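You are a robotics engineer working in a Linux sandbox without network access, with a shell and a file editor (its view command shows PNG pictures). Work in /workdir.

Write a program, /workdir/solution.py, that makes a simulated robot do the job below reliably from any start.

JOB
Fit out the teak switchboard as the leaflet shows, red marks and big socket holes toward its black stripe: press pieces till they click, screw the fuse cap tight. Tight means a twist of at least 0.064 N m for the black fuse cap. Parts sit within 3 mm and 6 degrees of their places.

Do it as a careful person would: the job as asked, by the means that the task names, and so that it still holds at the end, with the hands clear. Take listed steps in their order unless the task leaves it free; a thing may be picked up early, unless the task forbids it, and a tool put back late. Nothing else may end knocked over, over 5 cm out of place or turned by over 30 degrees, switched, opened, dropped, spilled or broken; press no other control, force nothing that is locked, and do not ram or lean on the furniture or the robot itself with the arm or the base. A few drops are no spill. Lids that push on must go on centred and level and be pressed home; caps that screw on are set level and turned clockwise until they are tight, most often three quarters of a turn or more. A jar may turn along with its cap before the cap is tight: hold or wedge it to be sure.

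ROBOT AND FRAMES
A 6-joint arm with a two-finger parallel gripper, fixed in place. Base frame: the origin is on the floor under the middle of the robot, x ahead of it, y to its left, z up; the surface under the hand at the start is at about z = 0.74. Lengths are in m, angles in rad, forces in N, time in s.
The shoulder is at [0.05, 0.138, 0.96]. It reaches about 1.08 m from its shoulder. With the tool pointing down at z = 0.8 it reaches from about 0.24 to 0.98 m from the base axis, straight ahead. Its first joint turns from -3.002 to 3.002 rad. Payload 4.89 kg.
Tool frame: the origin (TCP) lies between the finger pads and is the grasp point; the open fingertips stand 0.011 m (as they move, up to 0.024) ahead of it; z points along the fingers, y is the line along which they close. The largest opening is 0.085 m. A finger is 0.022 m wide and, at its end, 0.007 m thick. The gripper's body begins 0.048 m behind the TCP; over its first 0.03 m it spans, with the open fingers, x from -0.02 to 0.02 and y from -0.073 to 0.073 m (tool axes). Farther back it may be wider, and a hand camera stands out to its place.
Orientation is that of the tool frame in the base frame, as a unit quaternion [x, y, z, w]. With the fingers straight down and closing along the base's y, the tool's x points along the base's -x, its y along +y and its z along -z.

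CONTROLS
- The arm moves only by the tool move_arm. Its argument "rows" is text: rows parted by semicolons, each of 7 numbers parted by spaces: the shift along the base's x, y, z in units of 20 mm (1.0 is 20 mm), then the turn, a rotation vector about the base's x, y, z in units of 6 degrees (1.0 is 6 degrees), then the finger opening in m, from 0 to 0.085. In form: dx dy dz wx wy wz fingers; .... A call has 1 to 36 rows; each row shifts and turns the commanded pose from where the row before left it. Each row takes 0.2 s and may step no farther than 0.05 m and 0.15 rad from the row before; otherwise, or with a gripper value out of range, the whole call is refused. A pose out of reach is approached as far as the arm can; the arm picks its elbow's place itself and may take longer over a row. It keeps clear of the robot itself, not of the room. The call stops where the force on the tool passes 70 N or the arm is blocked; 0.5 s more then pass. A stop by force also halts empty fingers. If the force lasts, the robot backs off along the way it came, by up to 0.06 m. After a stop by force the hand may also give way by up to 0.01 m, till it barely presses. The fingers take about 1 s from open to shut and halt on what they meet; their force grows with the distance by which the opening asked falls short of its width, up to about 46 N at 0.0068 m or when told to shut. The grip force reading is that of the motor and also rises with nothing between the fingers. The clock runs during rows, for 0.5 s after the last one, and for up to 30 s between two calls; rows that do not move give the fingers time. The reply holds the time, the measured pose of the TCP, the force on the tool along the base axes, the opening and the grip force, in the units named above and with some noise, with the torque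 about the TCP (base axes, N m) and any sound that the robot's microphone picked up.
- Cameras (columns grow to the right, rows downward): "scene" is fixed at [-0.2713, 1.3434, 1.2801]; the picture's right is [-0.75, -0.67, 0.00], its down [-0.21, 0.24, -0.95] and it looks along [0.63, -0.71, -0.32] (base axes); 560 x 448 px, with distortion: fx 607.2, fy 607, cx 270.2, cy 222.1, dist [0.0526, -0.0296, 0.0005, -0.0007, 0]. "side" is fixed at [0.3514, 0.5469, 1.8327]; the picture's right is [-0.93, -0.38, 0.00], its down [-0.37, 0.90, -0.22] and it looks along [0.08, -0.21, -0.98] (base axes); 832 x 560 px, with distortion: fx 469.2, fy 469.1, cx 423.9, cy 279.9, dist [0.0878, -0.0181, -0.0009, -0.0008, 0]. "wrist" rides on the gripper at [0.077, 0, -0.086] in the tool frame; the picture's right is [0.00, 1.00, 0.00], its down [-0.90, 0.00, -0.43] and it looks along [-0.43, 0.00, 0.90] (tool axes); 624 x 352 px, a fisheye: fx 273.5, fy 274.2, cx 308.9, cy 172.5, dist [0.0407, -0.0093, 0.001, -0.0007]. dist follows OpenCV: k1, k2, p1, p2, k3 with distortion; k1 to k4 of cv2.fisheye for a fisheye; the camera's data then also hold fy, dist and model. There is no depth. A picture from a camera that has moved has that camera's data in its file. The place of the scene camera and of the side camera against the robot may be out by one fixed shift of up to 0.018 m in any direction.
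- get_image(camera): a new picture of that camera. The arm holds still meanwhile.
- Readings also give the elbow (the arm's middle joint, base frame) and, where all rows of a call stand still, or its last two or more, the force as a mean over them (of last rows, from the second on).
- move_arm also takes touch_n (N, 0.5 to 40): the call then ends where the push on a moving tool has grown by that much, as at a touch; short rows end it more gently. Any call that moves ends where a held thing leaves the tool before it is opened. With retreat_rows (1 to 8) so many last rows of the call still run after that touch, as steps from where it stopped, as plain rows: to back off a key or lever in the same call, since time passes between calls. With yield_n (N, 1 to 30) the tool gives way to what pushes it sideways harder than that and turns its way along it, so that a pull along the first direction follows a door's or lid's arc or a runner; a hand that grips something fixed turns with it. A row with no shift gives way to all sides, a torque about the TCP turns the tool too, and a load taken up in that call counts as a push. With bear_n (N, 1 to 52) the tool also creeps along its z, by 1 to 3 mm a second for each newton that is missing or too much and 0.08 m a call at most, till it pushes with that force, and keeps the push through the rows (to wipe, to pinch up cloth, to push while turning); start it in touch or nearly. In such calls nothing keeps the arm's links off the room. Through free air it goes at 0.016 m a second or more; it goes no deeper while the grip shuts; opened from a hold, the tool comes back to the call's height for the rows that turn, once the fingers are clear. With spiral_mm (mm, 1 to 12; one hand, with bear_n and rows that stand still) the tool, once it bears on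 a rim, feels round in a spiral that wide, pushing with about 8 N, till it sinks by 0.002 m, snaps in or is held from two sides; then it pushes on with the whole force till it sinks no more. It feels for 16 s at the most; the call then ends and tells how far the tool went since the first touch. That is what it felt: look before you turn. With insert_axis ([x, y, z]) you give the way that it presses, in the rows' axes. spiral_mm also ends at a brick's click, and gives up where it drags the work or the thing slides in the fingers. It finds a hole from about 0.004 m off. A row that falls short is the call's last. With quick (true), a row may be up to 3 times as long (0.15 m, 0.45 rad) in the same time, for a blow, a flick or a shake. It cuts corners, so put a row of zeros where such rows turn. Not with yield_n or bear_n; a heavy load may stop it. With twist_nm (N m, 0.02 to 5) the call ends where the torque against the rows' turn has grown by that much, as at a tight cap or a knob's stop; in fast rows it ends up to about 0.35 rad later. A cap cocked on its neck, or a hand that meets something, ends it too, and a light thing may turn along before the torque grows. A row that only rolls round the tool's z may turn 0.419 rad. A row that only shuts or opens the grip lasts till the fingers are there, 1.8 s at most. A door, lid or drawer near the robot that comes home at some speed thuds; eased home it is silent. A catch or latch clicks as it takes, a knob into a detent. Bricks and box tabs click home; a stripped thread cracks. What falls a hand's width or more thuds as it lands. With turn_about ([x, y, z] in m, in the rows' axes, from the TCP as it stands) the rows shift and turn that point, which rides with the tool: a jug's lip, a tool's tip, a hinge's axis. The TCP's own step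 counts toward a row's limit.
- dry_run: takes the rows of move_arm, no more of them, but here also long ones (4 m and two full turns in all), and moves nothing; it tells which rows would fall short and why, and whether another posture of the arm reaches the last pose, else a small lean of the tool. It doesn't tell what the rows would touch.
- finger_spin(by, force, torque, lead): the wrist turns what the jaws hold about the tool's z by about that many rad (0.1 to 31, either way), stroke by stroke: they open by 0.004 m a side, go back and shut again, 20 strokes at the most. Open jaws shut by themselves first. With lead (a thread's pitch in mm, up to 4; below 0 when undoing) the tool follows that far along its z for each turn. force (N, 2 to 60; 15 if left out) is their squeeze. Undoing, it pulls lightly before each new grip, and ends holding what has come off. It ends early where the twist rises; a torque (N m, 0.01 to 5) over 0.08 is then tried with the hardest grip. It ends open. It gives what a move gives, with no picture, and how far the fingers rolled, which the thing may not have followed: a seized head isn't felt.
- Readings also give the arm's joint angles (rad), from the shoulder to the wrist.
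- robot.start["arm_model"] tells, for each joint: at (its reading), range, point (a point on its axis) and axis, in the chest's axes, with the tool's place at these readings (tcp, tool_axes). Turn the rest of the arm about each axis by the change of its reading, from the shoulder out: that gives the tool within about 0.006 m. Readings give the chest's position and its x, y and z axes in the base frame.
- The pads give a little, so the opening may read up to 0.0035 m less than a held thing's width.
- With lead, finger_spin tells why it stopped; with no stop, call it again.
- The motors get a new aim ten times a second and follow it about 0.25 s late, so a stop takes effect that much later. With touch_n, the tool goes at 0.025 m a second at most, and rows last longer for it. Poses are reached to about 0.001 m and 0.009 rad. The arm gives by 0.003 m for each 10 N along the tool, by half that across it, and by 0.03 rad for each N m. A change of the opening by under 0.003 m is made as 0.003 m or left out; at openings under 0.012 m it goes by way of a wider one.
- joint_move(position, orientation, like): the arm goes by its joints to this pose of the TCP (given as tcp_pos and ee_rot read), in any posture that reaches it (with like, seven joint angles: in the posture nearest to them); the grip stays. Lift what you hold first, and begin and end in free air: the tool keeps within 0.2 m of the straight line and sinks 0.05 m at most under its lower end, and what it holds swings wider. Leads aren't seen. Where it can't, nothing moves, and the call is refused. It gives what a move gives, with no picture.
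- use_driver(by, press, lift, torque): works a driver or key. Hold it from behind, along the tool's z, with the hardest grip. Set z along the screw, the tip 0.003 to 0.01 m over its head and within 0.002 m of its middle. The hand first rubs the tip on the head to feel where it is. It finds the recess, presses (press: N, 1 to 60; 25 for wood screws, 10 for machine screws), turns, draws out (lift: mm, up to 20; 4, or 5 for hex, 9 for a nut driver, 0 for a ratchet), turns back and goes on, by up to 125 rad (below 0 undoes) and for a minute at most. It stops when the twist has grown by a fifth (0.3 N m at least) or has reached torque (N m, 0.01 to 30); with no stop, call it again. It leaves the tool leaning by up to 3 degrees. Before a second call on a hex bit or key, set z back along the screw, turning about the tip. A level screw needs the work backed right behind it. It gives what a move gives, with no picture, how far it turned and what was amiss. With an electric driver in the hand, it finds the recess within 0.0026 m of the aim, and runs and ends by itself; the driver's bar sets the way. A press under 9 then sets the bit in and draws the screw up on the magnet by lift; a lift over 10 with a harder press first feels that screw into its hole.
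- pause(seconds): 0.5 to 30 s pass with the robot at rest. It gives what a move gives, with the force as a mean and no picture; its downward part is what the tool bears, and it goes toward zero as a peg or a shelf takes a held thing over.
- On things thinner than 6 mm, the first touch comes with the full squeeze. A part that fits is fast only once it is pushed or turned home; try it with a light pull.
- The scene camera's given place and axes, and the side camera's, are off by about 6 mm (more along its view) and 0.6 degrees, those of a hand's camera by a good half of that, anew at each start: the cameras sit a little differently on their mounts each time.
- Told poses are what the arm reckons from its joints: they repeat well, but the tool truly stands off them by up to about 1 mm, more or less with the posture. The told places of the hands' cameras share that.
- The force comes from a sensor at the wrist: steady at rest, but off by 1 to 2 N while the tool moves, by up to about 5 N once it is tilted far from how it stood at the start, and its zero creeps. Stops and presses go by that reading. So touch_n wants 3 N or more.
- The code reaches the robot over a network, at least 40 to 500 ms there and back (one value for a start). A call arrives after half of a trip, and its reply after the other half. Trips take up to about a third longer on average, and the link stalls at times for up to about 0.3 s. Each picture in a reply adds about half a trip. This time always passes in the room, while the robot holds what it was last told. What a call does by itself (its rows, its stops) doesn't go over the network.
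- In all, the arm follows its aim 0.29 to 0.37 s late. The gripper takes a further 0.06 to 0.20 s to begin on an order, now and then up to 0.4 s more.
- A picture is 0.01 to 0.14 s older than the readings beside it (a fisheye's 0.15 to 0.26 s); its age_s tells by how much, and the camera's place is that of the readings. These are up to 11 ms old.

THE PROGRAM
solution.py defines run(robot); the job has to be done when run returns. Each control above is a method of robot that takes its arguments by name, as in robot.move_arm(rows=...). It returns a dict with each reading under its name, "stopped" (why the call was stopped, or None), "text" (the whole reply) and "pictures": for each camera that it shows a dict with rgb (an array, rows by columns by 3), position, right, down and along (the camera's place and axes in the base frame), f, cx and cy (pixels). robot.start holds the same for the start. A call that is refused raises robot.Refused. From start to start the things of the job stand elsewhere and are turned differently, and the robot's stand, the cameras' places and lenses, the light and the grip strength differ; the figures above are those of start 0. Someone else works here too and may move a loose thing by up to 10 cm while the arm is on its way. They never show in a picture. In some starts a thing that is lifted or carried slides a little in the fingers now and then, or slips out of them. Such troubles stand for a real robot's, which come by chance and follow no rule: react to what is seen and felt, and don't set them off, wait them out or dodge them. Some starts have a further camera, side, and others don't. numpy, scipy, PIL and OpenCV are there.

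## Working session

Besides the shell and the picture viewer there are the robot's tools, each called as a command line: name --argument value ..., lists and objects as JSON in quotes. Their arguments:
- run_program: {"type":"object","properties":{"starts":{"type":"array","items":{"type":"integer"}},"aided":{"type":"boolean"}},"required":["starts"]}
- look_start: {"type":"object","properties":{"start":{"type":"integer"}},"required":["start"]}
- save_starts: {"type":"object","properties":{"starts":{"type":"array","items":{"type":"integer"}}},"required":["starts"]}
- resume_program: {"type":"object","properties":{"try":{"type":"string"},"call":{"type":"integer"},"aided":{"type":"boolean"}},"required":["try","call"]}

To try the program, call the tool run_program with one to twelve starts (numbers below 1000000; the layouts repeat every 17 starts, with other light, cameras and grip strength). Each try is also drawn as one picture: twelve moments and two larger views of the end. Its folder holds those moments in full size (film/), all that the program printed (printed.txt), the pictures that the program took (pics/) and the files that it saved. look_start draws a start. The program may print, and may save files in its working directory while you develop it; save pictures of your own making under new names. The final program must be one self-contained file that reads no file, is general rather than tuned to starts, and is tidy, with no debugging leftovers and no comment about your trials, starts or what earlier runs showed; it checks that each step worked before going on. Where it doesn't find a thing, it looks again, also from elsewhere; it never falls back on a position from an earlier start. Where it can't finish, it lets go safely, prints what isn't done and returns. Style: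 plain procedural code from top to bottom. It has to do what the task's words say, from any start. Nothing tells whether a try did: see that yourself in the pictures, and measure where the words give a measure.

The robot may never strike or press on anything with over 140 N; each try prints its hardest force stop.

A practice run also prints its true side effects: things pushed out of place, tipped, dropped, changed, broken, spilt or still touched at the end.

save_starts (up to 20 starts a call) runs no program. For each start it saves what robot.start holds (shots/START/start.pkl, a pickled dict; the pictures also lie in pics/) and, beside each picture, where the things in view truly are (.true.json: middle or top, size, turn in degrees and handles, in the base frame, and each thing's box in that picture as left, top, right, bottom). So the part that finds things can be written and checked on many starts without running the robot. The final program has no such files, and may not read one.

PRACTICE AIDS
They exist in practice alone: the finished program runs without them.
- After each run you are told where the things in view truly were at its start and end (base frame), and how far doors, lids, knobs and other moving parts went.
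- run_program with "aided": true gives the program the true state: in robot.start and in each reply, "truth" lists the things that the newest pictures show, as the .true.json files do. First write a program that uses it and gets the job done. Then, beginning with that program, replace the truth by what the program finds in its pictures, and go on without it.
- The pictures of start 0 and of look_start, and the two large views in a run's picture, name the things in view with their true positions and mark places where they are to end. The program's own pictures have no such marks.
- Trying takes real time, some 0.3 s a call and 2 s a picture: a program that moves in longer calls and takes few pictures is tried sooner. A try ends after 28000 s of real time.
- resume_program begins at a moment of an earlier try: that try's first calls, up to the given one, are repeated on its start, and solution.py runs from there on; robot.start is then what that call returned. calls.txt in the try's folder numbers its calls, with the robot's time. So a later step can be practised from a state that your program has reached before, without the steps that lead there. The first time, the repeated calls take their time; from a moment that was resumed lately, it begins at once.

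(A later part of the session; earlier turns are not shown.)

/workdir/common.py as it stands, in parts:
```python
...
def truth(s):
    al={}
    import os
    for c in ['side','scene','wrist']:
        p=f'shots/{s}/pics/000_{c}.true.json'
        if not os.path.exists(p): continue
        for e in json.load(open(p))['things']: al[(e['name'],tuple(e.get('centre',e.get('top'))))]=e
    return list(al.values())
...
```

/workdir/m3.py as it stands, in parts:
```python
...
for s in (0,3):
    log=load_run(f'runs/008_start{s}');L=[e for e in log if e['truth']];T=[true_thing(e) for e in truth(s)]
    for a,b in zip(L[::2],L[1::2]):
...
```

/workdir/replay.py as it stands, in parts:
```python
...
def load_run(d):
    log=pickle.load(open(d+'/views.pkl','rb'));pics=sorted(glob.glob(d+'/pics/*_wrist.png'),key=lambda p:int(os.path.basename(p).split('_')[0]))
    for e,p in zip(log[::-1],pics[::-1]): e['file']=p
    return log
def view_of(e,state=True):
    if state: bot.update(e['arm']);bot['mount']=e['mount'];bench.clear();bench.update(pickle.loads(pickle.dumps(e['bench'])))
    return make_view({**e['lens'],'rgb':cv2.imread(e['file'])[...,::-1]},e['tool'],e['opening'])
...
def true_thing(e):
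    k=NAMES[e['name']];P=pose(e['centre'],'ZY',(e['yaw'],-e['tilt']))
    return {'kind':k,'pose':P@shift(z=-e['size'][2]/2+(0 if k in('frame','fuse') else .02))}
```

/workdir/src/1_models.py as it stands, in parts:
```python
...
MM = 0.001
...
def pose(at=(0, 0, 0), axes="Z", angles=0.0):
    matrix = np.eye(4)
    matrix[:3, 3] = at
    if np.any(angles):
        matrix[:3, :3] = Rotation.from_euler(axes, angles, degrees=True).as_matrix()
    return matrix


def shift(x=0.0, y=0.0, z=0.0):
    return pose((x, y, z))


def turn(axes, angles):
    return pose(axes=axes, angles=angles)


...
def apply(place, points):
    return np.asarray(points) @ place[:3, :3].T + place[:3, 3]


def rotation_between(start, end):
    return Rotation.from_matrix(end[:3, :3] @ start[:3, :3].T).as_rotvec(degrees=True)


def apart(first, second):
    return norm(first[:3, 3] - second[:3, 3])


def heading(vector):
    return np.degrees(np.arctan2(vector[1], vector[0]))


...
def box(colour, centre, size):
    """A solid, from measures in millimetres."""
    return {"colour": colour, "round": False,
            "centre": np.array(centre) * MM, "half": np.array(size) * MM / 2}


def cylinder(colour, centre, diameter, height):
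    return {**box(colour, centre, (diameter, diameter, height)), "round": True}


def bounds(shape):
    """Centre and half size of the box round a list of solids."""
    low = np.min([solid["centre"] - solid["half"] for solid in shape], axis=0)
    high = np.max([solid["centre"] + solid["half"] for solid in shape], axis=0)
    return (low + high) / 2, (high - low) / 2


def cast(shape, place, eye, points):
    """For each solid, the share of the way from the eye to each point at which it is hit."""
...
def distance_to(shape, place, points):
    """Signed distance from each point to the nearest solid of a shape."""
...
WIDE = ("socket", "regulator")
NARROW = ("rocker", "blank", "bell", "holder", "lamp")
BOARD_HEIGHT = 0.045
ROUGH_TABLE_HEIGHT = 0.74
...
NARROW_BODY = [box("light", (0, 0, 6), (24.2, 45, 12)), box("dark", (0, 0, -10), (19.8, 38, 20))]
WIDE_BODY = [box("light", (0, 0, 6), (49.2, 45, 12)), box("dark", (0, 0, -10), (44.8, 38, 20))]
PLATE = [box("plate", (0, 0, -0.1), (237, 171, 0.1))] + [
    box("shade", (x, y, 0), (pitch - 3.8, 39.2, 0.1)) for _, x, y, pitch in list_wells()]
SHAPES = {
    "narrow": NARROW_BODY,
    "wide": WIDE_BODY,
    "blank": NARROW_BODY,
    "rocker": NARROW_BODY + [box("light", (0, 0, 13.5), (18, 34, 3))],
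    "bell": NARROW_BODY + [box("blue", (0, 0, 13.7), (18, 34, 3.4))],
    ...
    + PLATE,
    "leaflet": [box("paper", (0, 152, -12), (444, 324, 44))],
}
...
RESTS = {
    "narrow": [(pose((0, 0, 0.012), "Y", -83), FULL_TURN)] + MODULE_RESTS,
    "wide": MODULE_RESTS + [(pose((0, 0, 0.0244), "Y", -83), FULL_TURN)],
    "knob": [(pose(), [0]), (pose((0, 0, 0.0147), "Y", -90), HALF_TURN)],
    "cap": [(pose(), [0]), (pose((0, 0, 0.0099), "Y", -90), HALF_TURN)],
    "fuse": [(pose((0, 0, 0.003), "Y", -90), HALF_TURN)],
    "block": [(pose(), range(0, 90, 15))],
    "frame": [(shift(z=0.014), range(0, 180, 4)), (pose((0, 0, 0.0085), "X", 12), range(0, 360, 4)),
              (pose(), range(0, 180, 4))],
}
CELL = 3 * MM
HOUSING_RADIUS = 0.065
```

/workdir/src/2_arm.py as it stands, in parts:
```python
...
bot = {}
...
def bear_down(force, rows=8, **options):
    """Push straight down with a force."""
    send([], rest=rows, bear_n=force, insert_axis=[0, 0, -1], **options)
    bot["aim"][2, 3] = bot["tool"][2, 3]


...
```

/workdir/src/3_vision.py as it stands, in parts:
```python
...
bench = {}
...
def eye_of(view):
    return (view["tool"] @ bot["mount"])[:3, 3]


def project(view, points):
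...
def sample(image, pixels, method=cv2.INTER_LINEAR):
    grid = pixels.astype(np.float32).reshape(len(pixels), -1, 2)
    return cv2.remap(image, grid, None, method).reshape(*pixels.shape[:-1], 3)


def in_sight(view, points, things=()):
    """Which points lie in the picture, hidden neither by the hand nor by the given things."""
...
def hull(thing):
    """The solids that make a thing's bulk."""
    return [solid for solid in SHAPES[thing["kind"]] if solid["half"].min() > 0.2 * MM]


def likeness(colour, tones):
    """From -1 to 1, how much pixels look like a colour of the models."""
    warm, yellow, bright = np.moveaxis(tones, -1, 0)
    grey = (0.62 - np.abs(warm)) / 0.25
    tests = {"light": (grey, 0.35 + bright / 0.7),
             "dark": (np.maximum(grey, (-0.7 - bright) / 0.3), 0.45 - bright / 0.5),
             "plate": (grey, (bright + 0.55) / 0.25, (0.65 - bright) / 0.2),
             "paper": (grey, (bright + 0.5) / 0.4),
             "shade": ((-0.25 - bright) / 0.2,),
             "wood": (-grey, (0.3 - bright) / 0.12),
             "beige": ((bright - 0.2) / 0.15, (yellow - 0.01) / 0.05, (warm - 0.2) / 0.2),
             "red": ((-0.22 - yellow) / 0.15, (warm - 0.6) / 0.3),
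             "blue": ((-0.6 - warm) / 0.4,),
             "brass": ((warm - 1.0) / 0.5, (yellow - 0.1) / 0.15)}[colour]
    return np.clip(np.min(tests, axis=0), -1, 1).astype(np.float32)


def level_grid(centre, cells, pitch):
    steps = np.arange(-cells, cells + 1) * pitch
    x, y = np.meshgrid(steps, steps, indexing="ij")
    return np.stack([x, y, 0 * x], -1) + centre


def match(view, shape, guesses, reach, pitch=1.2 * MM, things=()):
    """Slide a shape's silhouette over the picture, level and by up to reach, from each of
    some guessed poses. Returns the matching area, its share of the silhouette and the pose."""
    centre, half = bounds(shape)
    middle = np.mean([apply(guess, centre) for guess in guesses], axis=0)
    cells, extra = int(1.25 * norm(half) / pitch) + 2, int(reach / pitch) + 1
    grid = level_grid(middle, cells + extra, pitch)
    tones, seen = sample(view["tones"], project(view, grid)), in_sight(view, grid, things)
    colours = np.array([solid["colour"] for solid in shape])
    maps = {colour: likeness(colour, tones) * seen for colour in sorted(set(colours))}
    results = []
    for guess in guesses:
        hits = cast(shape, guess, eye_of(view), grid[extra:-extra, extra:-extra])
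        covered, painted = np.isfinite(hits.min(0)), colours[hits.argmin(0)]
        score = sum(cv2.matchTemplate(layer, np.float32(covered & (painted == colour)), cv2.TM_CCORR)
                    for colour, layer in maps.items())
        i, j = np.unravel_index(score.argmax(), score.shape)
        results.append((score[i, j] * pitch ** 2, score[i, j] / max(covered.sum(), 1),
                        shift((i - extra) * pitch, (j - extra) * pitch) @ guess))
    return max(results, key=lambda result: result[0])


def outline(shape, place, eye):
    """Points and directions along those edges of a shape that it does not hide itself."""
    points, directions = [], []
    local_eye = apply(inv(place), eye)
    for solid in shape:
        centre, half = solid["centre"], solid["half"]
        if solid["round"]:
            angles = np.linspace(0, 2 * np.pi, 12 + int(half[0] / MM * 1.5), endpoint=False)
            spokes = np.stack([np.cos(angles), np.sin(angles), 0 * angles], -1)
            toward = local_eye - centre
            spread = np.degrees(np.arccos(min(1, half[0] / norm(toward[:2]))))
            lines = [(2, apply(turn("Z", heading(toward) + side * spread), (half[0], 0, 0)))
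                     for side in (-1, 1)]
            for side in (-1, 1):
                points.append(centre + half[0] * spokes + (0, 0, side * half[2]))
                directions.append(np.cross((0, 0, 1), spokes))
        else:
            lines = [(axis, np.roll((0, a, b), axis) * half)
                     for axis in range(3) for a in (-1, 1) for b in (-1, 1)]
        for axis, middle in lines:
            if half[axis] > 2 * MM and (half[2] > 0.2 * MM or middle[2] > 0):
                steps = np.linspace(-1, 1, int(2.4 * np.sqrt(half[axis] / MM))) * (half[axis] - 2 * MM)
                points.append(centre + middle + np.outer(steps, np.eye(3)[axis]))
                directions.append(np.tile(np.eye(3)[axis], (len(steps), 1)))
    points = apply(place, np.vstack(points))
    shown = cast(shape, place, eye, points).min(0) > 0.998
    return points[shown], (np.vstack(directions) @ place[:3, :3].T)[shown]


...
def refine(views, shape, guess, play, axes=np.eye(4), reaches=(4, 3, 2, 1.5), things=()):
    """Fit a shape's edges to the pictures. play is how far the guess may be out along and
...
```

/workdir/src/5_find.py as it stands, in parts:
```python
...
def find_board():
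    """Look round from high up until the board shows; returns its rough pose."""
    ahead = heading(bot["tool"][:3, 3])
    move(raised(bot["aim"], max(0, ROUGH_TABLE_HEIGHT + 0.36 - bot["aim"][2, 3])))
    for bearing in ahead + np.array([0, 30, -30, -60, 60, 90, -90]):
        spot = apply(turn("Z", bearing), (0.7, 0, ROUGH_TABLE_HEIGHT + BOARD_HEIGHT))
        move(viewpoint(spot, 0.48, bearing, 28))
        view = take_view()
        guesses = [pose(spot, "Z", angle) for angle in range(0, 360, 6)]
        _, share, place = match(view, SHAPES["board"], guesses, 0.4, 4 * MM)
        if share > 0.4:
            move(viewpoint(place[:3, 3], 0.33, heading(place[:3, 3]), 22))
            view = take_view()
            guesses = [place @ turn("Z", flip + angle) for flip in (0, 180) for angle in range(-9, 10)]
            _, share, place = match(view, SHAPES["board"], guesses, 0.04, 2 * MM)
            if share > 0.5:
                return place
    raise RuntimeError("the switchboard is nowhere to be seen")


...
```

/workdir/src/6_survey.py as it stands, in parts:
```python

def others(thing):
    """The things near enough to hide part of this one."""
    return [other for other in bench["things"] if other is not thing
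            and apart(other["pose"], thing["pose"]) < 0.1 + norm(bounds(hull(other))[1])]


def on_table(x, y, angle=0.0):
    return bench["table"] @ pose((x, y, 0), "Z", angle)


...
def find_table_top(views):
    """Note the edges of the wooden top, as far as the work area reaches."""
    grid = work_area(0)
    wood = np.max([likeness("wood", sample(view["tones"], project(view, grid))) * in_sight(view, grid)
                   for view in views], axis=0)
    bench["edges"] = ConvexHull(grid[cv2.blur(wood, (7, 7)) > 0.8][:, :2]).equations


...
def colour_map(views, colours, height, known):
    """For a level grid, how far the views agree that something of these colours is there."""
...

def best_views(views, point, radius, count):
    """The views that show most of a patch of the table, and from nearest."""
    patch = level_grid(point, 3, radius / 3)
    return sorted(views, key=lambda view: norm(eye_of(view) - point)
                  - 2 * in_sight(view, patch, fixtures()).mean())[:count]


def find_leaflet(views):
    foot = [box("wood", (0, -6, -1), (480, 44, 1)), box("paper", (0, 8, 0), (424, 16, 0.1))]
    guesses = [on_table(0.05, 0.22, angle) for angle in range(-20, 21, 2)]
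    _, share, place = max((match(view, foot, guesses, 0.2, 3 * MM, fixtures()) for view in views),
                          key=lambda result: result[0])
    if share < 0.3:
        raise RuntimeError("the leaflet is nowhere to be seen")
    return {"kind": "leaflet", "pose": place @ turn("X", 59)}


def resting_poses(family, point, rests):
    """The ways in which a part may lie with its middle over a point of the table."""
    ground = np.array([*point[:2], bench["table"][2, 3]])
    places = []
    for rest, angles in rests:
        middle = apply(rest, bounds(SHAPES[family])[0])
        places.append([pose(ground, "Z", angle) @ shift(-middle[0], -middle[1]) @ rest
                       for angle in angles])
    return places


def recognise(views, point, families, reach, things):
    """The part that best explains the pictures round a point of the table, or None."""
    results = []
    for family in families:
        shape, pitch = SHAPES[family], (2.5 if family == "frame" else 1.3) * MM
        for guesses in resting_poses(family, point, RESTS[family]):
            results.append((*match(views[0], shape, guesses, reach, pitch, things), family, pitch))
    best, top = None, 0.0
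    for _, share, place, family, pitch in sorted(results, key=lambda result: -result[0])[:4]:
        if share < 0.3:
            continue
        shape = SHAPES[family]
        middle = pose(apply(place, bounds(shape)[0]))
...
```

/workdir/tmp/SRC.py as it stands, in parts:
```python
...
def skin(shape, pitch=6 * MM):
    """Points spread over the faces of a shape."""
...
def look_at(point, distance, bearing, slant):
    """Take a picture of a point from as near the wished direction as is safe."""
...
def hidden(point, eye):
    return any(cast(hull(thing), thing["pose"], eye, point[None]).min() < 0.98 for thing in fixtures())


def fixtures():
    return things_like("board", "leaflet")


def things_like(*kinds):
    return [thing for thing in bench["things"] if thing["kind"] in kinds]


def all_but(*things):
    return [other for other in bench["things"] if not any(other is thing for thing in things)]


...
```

View /workdir/tmp/a.png

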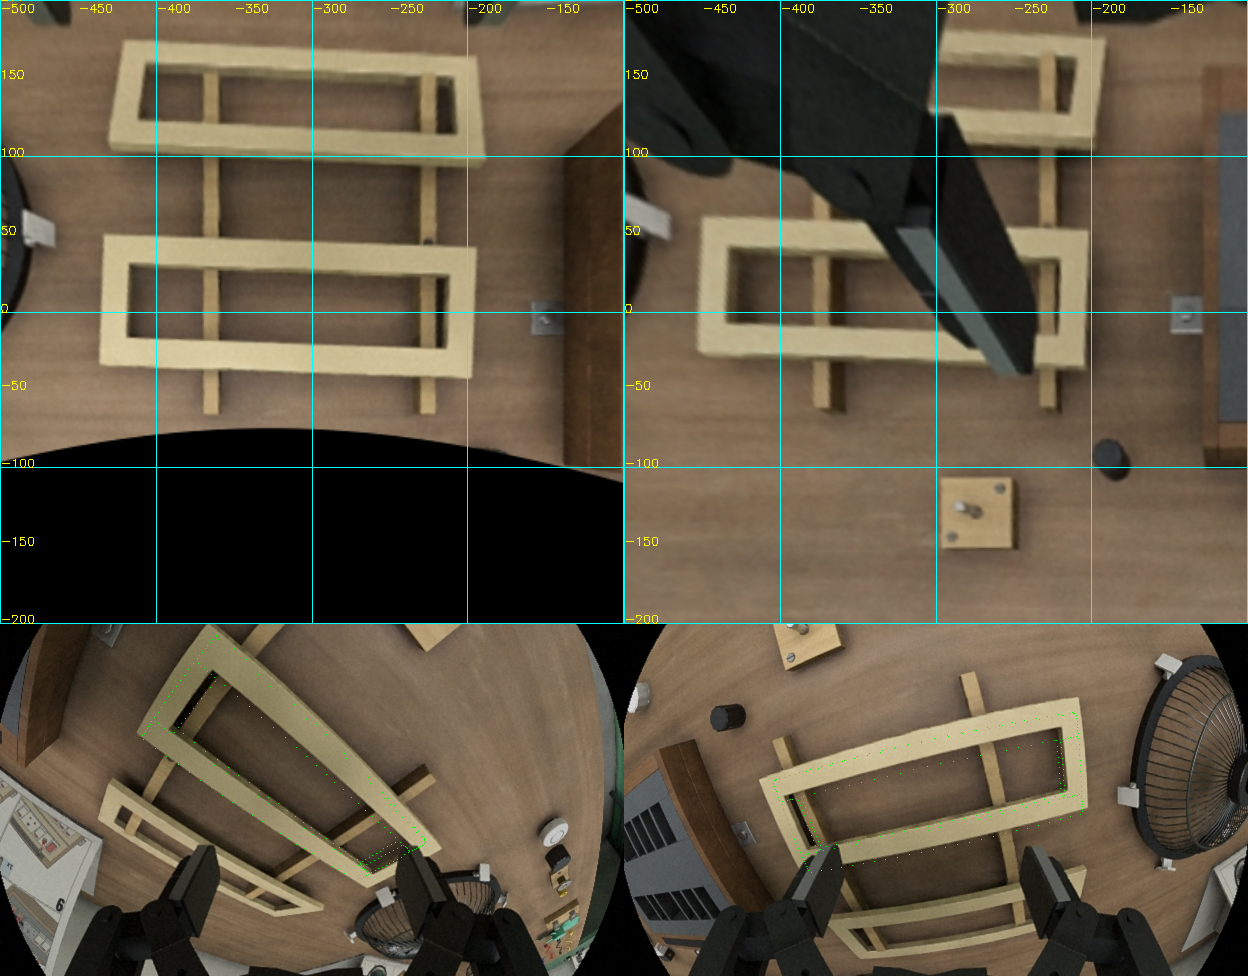

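```bash
cd /workdir
python3 - <<'E'
s=open('src/1_models.py').read()
a=s.index('WIDE_BODY =');b=s.index('PLATE =')
s=s[:a]+'WIDE_BODY = [box("pale", (0, 0, 6), (49.2, 45, 12)), box("dark", (0, 0, -10), (44.8, 38, 20))]\n'+s[b:]
a=s.index('    "rocker": NARROW_BODY');b=s.index('    "leaflet":')
s=s[:a]+'''    "rocker": NARROW_BODY + [box("red", (0, 12, 15.2), (14, 6, 0.1))],
    "bell": NARROW_BODY + [box("blue", (0, 0, 13.7), (18.6, 33.6, 3.4))],
    "lamp": NARROW_BODY + [box("red", (0, 0, 13.5), (17.2, 31.2, 3))],
    "holder": NARROW_BODY + [cylinder("brass", (0, 0, 15.4), 12, 6.8)],
    "socket": WIDE_BODY,
    "regulator": WIDE_BODY + [cylinder("plate", (0, 0, 17.2), 6, 10.4)],
    "knob": [cylinder("light", (0, 0, 8.35), 29.5, 16.7)],
    "cap": [cylinder("dark", (0, 0, 11.5), 19.7, 23)],
    "fuse": [cylinder("pale", (0, 0, 16), 6, 32)],
    "frame": [box("beige", (0, side * 32.15, 3.4), (233.8, 17.3, 6.8)) for side in (-1, 1)]
    + [box("beige", (side * 108.85, 0, 3.4), (16.1, 47, 6.8)) for side in (-1, 1)],
    "block": [box("beige", (0, 0, 6), (44, 44, 12))],
    "rack": [box("tan", (side * 70, 0, 7), (10, 220, 14)) for side in (-1, 1)],
    "board": [box("wood", (0, 7, -22.7), (254, 212, 45)), box("shade", (0, 100, 0), (200, 12, 0.1)),
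              box("plate", (0, 0, -43), (300, 22, 4))] + PLATE,
'''+s[b:]
s=s.replace('''    "block": [(pose(), range(0, 90, 15))],
''','''    "block": [(pose(), range(0, 90, 15))],
    "rack": [(pose(), range(0, 180, 4))],
''')
open('src/1_models.py','w').write(s)

s=open('src/3_vision.py').read()
s=s.replace('grey = (0.62 - np.abs(warm)) / 0.25','grey = (0.9 - np.abs(warm + 0.28)) / 0.25')
s=s.replace('''             "dark":''','''             "pale": (grey, 0.75 + bright / 0.9),
             "dark":''')
s=s.replace('''             "red":''','''             "tan": (-grey, (bright - 0.05) / 0.15),
             "red":''').replace('(-0.6 - warm) / 0.4','(-0.9 - warm) / 0.4')
a=s.index('def match(');b=s.index('def outline(')
s=s[:a]+'''def match(views, shape, guesses, reach, pitch, things=()):
    """Slide a shape's silhouette over the pictures, level and by up to reach, from each of
    some guessed poses. Returns the matching area, its share of the silhouette and the pose."""
    centre, half = bounds(shape)
    cells, extra = int(1.25 * norm(half) / pitch) + 2, int(reach / pitch) + 1
    grid = level_grid(np.mean([apply(guess, centre) for guess in guesses], axis=0), cells + extra, pitch)
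    colours = np.array([solid["colour"] for solid in shape])
    scores, sizes = np.zeros((len(guesses), 2 * extra + 1, 2 * extra + 1)), np.ones(len(guesses))
    for view in views:
        tones, seen = sample(view["tones"], project(view, grid)), in_sight(view, grid, things)
        layers = {colour: likeness(colour, tones) * seen for colour in sorted(set(colours))}
        for number, guess in enumerate(guesses):
            hits = cast(shape, guess, eye_of(view), grid[extra:-extra, extra:-extra])
            covered, painted = np.isfinite(hits.min(0)), colours[hits.argmin(0)]
            sizes[number] += covered.sum()
            for colour, layer in layers.items():
                template = np.float32(covered & (painted == colour))
                scores[number] += cv2.matchTemplate(layer, template, cv2.TM_CCORR)
    number, i, j = np.unravel_index(scores.argmax(), scores.shape)
    return (scores.max() * pitch ** 2 / len(views), scores.max() / sizes[number],
            shift((i - extra) * pitch, (j - extra) * pitch) @ guesses[number])


'''+s[b:]
open('src/3_vision.py','w').write(s)
s=open('src/5_find.py').read().replace('match(view,','match([view],');open('src/5_find.py','w').write(s)
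s=open('src/2_arm.py').read().replace('bot["aim"][2, 3] = bot["tool"][2, 3]\n','bot["aim"][2, 3] = bot["tool"][2, 3] - bot["reply"]["ft_force"][2] / ARM_STIFFNESS\n');open('src/2_arm.py','w').write(s)
s=open('src/1_models.py').read().replace('HOUSING_RADIUS = 0.065\n','HOUSING_RADIUS = 0.065\nARM_STIFFNESS = 2400  # N/m, upright\n');open('src/1_models.py','w').write(s)

s=open('src/6_survey.py').read()
s=s[:s.index('def best_views(')]+'''def best_views(views, point, radius, count):
    """The views that show most of a patch of the table, and from nearest."""
    patch = level_grid(point, 3, radius / 3)
    return sorted(views, key=lambda view: norm(eye_of(view) - point)
                  - 2 * in_sight(view, patch, fixtures()).mean())[:count]


def find_leaflet():
    foot = [box("wood", (0, -6, -1), (480, 44, 1)), box("paper", (0, 8, 0), (424, 16, 0.1))]
    guesses = [on_table(0.05, 0.22, angle) for angle in range(-20, 21, 2)]
    for x in (0, 0.15, -0.15):
        view = look_at(apply(bench["table"], (x, 0.2, 0.02)), 0.42, heading(bench["table"][:3, 1]), 30)
        _, share, place = match([view], foot, guesses, 0.2, 3 * MM, fixtures())
        if share > 0.3:
            bench["things"].append({"kind": "leaflet", "pose": place @ turn("X", 59)})
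            return


def middle(thing):
    return apply(thing["pose"], bounds(SHAPES[thing["kind"]])[0])


def recognise(views, point, families, reach, things, level=0.0):
    """The part that best explains the pictures round a point, resting at a level above the
    table; or None."""
    ground, results = (*point[:2], bench["table"][2, 3] + level), []
    for family in families:
        shape = SHAPES[family]
        centre, half = bounds(shape)
        pitch = (2.5 if norm(half) > 0.1 else 1.3) * MM
        for rest, angles in RESTS[family]:
            centred = shift(*-apply(rest, centre)[:2]) @ rest
            guesses = [pose(ground, "Z", angle) @ centred for angle in angles]
            results.append((*match(views, shape, guesses, reach, pitch, things), family, pitch))
    best, top = None, 0.0
    for _, share, place, family, pitch in sorted(results, key=lambda result: -result[0])[:4]:
        if share < 0.25:
            continue
        shape = SHAPES[family]
        pivot = pose(apply(place, bounds(shape)[0]))
        angles = np.linspace(-1, 1, 5) * (2 if pitch > 2 * MM else 7)
        guesses = [pivot @ turn("Z", angle) @ inv(pivot) @ place for angle in angles]
        area, share, place = match(views, shape, guesses, 3 * pitch, pitch / 1.5, things)
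        if family == "frame":
            place = refine(views, shape, place, (5, 5, 5, 5, 5, 3), reaches=(7, 6, 5, 4), things=things)[0]
        place, support = refine(views, shape, place, (3, 3, 0.5, 1.5, 1.5, 5), things=things)
        if share > 0.35 and support > 0.55 and area * support ** 2 > top:
            best, top = {"kind": family, "pose": place, "support": support}, area * support ** 2
    return best


def find_parts(views, centre, radius):
    """Add the small parts that show within a radius and are not yet known."""
    grid, evidence = colour_map(views, ["pale", "dark"], 0.016, bench["things"])
    evidence = cv2.blur(evidence, (5, 5)) * (norm(grid - centre, axis=-1) < radius)
    while evidence.max() > 0.5:
        point = grid[np.unravel_index(evidence.argmax(), evidence.shape)]
        evidence[norm(grid - point, axis=-1) < 0.018] = 0
        part = recognise(best_views(views, point, 0.04, 2), point,
                         ("narrow", "wide", "knob", "cap"), 0.025, things_near(point))
        if part:
            bench["things"].append(part)
            evidence[distance_to(hull(part), part["pose"], grid) < 0.012] = 0


def find_wooden(views, kind, count, radius):
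    """Add frames, their rack or the fuse's block, until so many are known."""
    grid, evidence = colour_map(views, [SHAPES[kind][0]["colour"]], 0.014, bench["things"])
    evidence = cv2.blur(np.maximum(evidence, 0), (int(radius / CELL),) * 2)
    for _ in range(6):
        if len(things_like(kind)) >= count:
            return
        point = grid[np.unravel_index(evidence.argmax(), evidence.shape)]
        thing = recognise(best_views(views, point, radius, 2), point, [kind], radius, bench["things"])
        if thing:
            bench["things"].append(thing)
            evidence[distance_to(hull(thing), thing["pose"], grid) < 0.03] = 0
        else:
            evidence[norm(grid - point, axis=-1) < 0.6 * radius] = 0


def refresh(views, centre, radius):
    """Bring the list of loose things round a point up to date."""
    for thing in things_like(*LOOSE):
        points = apply(thing["pose"], skin(hull(thing)))
        clear = [view for view in views if in_sight(view, points, others(thing)).mean() > 0.75]
        if clear and not thing.get("seated") and norm(middle(thing) - centre) < radius:
            if match(clear, SHAPES[thing["kind"]], [thing["pose"]], 3 * MM, 1.5 * MM)[1] < 0.25:
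                bench["things"] = all_but(thing)
    find_wooden(views, "frame", 2, 0.12)
    find_parts(views, centre, radius)


def survey(offset=0.0):
    """Look over the whole work area and note all that lies there."""
    spots = [(-0.12, -0.11), (-0.35, -0.11), (-0.33, 0), (-0.3, 0.12), (-0.1, 0.14), (0.12, 0.14),
             (0.32, 0.13), (0.5, 0.1), (0.5, -0.11), (0.32, -0.11), (0.12, -0.11)]
    views = [look_at(apply(bench["table"], (x + offset, y, 0.05)), 0.27, heading(bench["table"][:3, 1]), 15)
             for x, y in spots]
    find_table_top(views)
    for kind, count, radius in (("frame", 2, 0.12), ("block", 1, 0.04), ("rack", 1, 0.12)):
        find_wooden(views, kind, count, radius)
    refresh(views, bench["table"][:3, 3], 1.0)


def patch_tones(view, place, spots):
    """The mean tones round some spots of a part, given in millimetres; None if one is hidden."""
    points = apply(place, [level_grid(np.multiply(spot, MM), 1, 0.8 * MM) for spot in spots])
    sight = eye_of(view) - place[:3, 3]
    if sight @ place[:3, 2] < 0.4 * norm(sight) or not in_sight(view, points, fixtures()).all():
        return None
    return sample(view["tones"], project(view, points)).mean((1, 2))


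def read_face(view, part):
    """Tell a module's kind from its face, and turn its y to its red mark or big hole."""
    if not in_sight(view, apply(part["pose"], level_grid((0, 0, 0.015), 1, 0.008)), others(part)).all():
        return
    place = part["pose"]
    if part["kind"] == "narrow":
        spots = [(0, 0, 15), (0, 12, 15.2), (0, -12, 15.2), (0, 3.5, 17), (0, -3.5, 17)]
        tones = patch_tones(view, place, spots)
        if tones is None:
            return
        red = likeness("red", tones) > 0
        if likeness("blue", tones)[:3].min() > 0:
            part["kind"] = "bell"
        elif red[:3].all():
            part["kind"] = "lamp"
        elif red[1] != red[2]:
            part.update(kind="rocker", pose=place @ turn("Z", 180 * red[2]))
        elif likeness("brass", tones)[3:].max() > 0:
            part["kind"] = "holder"
        elif np.ptp(tones, axis=0).max() < 0.3 and abs(tones[:, 0].mean()) < 0.9:
            part["kind"] = "blank"
    elif part["kind"] == "wide":
        spots = [(0, 11.4, 12), (9.5, -9, 12), (-9.5, -9, 12), (11, 11, 12), (-11, 11, 12), (0, -11, 12)]
        turned = [patch_tones(view, place @ turn("Z", 90 * quarter), spots) for quarter in range(4)]
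        if any(tones is None for tones in turned):
            return
        depths = [tones[3:, 2].mean() - tones[:3, 2].max() for tones in turned]
        if max(depths) > 0.6:
            part.update(kind="socket", pose=place @ turn("Z", 90 * np.argmax(depths)))
        elif max(depths) < 0.2:
            part["kind"] = "regulator"


def family_of(kind):
    return "narrow" if kind in NARROW else "wide" if kind in WIDE else kind


def study(views, part):
    """Fit a part afresh to close pictures; returns it as now known, or None if it is gone."""
    point, family = middle(part), family_of(part["kind"])
    families = ["frame"] if family == "frame" else ["narrow", "wide", "knob", "cap"]
    bench["things"] = all_but(part)
    found = recognise(views, point, families, 0.015, things_near(point))
    if not found:
        return None
    if found["kind"] == "wide":
        fits = [refine(views, WIDE_BODY, found["pose"] @ turn("Z", angle), (3, 3, 1, 1.5, 1.5, 5),
                       things=things_near(point)) for angle in (0, 90)]
        found["pose"] = max(fits, key=lambda fit: fit[1])[0]
    for view in views:
        read_face(view, found)
    found["pose"], found["support"] = refine(views, SHAPES[found["kind"]], found["pose"],
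                                             (2, 2, 0.5, 1.5, 1.5, 3), things=things_near(point))
    bench["things"].append(found)
    return found
'''
s=s.replace('''def others(thing):
    """The things near enough to hide part of this one."""
    return [other for other in bench["things"] if other is not thing
            and apart(other["pose"], thing["pose"]) < 0.1 + norm(bounds(hull(other))[1])]
''','''def things_near(point):
    """The things near enough to hide part of what lies at a point."""
    return [thing for thing in bench["things"]
            if norm(middle(thing) - point) < 0.1 + norm(bounds(hull(thing))[1])]


def others(thing):
    return [other for other in things_near(middle(thing)) if other is not thing]
''')
open('src/6_survey.py','w').write(s)
s=open('src/1_models.py').read().replace('BOARD_HEIGHT =','LOOSE = WIDE + NARROW + ("wide", "narrow", "frame", "knob", "cap")\nBOARD_HEIGHT =');open('src/1_models.py','w').write(s)
E
cat > t1.py <<'E'
from replay import *
for s in (0,3,4):
    log=load_run(f'runs/008_start{s}');S=[e for e in log if e['who'][-1]=='look_at' and not e['truth']];V=[view_of(e) for e in S[1:]]
    t0=time.time();find_table_top(V)
    for kind, count, radius in (("frame", 2, 0.12), ("block", 1, 0.04), ("rack", 1, 0.12)): find_wooden(V, kind, count, radius)
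    t1=time.time();refresh(V,bench['table'][:3,3],1);T=[true_thing(e) for e in truth(s)]
    def rep(p):
        t=min(T,key=lambda t:apart(t['pose'],p['pose']));e=(p['pose']-t['pose'])[:3,3]*1e3
        if norm(e)>20: return f"{p['kind']} {p['support']:.2f} @{(inv(bench['table'])@p['pose'])[:3,3]*1e3}"
        return f"{p['kind']}/{t['kind']} {p['support']:.2f} {e} a{min(norm(rotation_between(p['pose']@turn('Z',q),t['pose'])) for q in ((0,) if p['kind'] in('rocker','socket') else (0,180))):.1f}"
    print(s,round(t1-t0),round(time.time()-t1),'; '.join(rep(p) for p in bench['things'][2:] if p['kind'] not in('narrow','wide') or p['support']<.7),len(things_like('narrow')),len(things_like('wide')))
    L=[e for e in log if e['truth']]
    for a,b in zip(L[::2],L[1::2]):
        if a['truth']['kind']=='block': continue
        p=min(bench['things'],key=lambda t:apart(t['pose'],a['truth']['pose']))
        if apart(p['pose'],a['truth']['pose'])>.03: continue
        W=[view_of(a,False),view_of(b,False)];t0=time.time();f=study(W,p);n=len(bench['things']);refresh(W,middle(p),.16)
        print('   ',f and rep(f),round(time.time()-t0,1),len(bench['things'])-n)
E
timeout 560 python3 -u t1.py
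```

```text
0 6 21 frame/frame 0.85 [ 0.4 -0.9  0. ] a0.2; frame/frame 0.83 [ 0.1 -1.1  0.1] a0.2; block/fuse 0.84 [ 0.2 -0.6 -0.2] a89.2; knob 0.92 @[-171.9 -148.5    0.1]; cap 0.88 @[-331.1 -128.1    0.1] 10 3
    cap 0.88 @[-331.4 -127.9   -0.3] 2.3 0
    frame/frame 0.86 [ 0.3 -0.6 -0. ] a0.3 4.2 0
    frame/frame 0.85 [ 0.5 -0.3  0. ] a0.2 3.7 0
    knob 0.89 @[-171.8 -147.9   -0.2] 1.3 0
    rocker/rocker 0.85 [ 0.6 -0.1 -0.9] a0.9 0.9 0
    regulator/regulator 0.91 [ 0.2 -0.5 -0. ] a0.4 1.0 0
    narrow/bell 0.79 [ 0.4  0.5 -1. ] a0.6 1.0 0
    rocker/rocker 0.82 [ 0.2 -0.2 -0.2] a0.7 0.9 0
    socket/socket 0.91 [ 0.6 -0.5 -0.7] a0.7 0.9 0
    blank/blank 0.92 [-0.4 -0.4 -1. ] a0.7 0.9 0
    None 3.0 1
    rocker/rocker 0.84 [-0.3 -0.9 -0.5] a0.4 9.4 0
    rocker/rocker 0.87 [ 0.8 -0.3 -0.1] a0.5 0.9 0
    rocker/rocker 0.86 [-0.  -0.5 -1. ] a0.4 0.9 0
    lamp/lamp 0.87 [-0.  -0.5 -0.8] a0.5 0.9 0
    holder/holder 0.87 [-0.  -0.3 -0.1] a0.3 0.9 0
    rocker/rocker 0.92 [ 0.2 -0.3 -0.7] a0.5 0.9 0
3 6 16 frame/frame 0.76 [-0.6  0.7 -0.4] a17.0; frame/frame 0.77 [ 0.8  0.1 -0.3] a0.2; block/fuse 0.74 [ 0.3 -0.1 -0.4] a89.9; knob 0.72 @[ -62.4 -174.1   -0.2]; cap 0.88 @[-185.   -98.2   -0.2] 10 3
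    frame/frame 0.83 [ 0.8  0.5 -0.2] a0.4 2.0 0
    frame/frame 0.84 [ 0.7  0.1 -0.2] a0.3 2.1 0
    cap 0.87 @[-185.3  -98.1   -0.4] 0.9 0
    knob 0.79 @[ -62.7 -174.7   -0.3] 0.8 0
    rocker/rocker 0.89 [-0.4 -0.  -0.3] a1.0 0.9 0
    lamp/lamp 0.89 [ 0.4  0.1 -0.9] a0.9 0.8 0
    rocker/rocker 0.84 [ 0.8 -0.4 -0.6] a0.8 0.8 0
    bell/bell 0.74 [ 0.8  0.  -1. ] a1.4 0.9 0
    holder/holder 0.86 [ 0.  -0.4 -0.8] a0.6 0.9 0
    rocker/rocker 0.85 [-0.4  0.1 -0.7] a0.7 0.9 0
    rocker/rocker 0.82 [ 0.3  0.4 -0.9] a0.3 0.9 0
    socket/socket 0.81 [ 0.6 -0.4 -1. ] a1.1 1.0 0
    rocker/rocker 0.81 [ 0.8  0.2 -0.6] a0.7 0.9 0
    rocker/rocker 0.87 [-0.4 -0.2 -1. ] a0.4 0.9 0
    blank/blank 0.89 [ 0.4 -0.3 -1.1] a0.4 0.9 0
    regulator/regulator 0.82 [ 0.6 -0.3 -0.5] a0.9 0.9 0
    socket/socket 0.87 [ 0.2 -0.2 -0.7] a1.1 0.9 0
4 5 13 frame/frame 0.70 [-0.7 -0.4 -0.5] a0.2; frame/frame 0.73 [-0.6 -0.2 -0.5] a0.4; block/fuse 0.73 [ 0.1 -0.7 -0.5] a0.4; knob 0.87 @[-112.8  172.2   -0. ]; cap 0.87 @[-420.8 -122.7    0.2] 10 3
```

```bash
cd /workdir; cat > t2.py <<'E'
from replay import *
import replay
np.set_printoptions(precision=2)
for s in (0,3):
    log=load_run(f'runs/008_start{s}');S=[e for e in log if e['who'][-1]=='look_at' and not e['truth']];V=[view_of(e) for e in S[1:]]
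    find_table_top(V)
    for kind, count, radius in (("frame", 2, 0.12), ("block", 1, 0.04)): find_wooden(V, kind, count, radius)
    P=on_table(-.295,.045);W=best_views(V,P[:3,3],.12,2)
    print(match(W,SHAPES['rack'],[P],.005,.0025,bench['things'])[:2],refine(W,SHAPES['rack'],P,(3,3,.5,1,1,5),things=bench['things'])[1])
    r=match(W,SHAPES['rack'],[P@turn('Z',a) for a in range(0,180,4)],.12,.0025,bench['things']);print(r[:2],(inv(P)@r[2])[:3,3])
    g,ev=colour_map(V,['tan'],.014,bench['things']);ev=cv2.blur(np.maximum(ev,0),(40,40));print(apply(inv(bench['table']),g[np.unravel_index(ev.argmax(),ev.shape)]))
    L=[e for e in log if e['truth']];T=[true_thing(e) for e in truth(s)]
    for a in L[::2]:
        t=min(T,key=lambda t:apart(t['pose'],a['truth']['pose']))
        if t['kind'] in('bell','lamp','holder','blank') and a['truth']['kind']=='narrow':
            v=view_of(a,False);P=refine([v],NARROW_BODY,t['pose'],(2,2,.5,1,1,3))[0]
            print(t['kind'],patch_tones(v,P,[(0, 0, 15), (0, 12, 15.2), (0, -12, 15.2), (0, 3.5, 17), (0, -3.5, 17)]).T.ravel())
E
python3 t2.py
```

```text
(np.float64(0.0004564702153205872), np.float64(0.06978999947567506)) 0.8122448979591836
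(np.float64(0.0004564702153205872), np.float64(0.06978999947567506)) [-0.    0.01  0.  ]
[-0.49 -0.06  0.01]
bell [-1.11 -1.19 -0.86 -1.09 -0.97 -0.28 -0.27 -0.3  -0.28 -0.29 -0.77 -0.76 -0.86 -0.79 -0.79]
blank [ 0.23  0.24  0.23  0.23  0.22 -0.01 -0.01 -0.01 -0.01 -0.01  0.55  0.53  0.55  0.54  0.53]
lamp [ 3.64  3.53  3.61  3.5   3.5  -1.01 -1.01 -1.03 -1.03 -1.05 -1.42 -1.38 -1.45 -1.39 -1.41]
holder [ 2.53  0.28  0.26  3.22  3.68  0.59 -0.01 -0.01  0.82  1.04 -0.42  0.29  0.39 -0.68 -0.67]
(np.float64(0.000895913314819336), np.float64(0.11527634127148673)) 0.8713826366559485
(np.float64(0.00251193208694458), np.float64(0.3408898506455749)) [-0.12  0.12  0.  ]
[-0.5   0.13  0.01]
lamp [ 4.09  4.15  4.08  3.97  4.07 -1.32 -1.29 -1.21 -1.39 -1.23 -1.1  -1.13 -1.12 -1.11 -1.07]
bell [-1.71 -1.78 -1.68 -1.72 -1.71 -0.2  -0.17 -0.19 -0.2  -0.17 -0.93 -0.97 -0.87 -0.96 -0.9 ]
holder [ 2.37  0.11  0.1   2.91  3.06  0.57 -0.    0.02  0.65  0.68 -0.51  0.41  0.23 -0.66 -0.66]
blank [ 0.37  0.36  0.32  0.33  0.34  0.04  0.05  0.04  0.04  0.04 -0.03 -0.08 -0.01 -0.08 -0.07]
```

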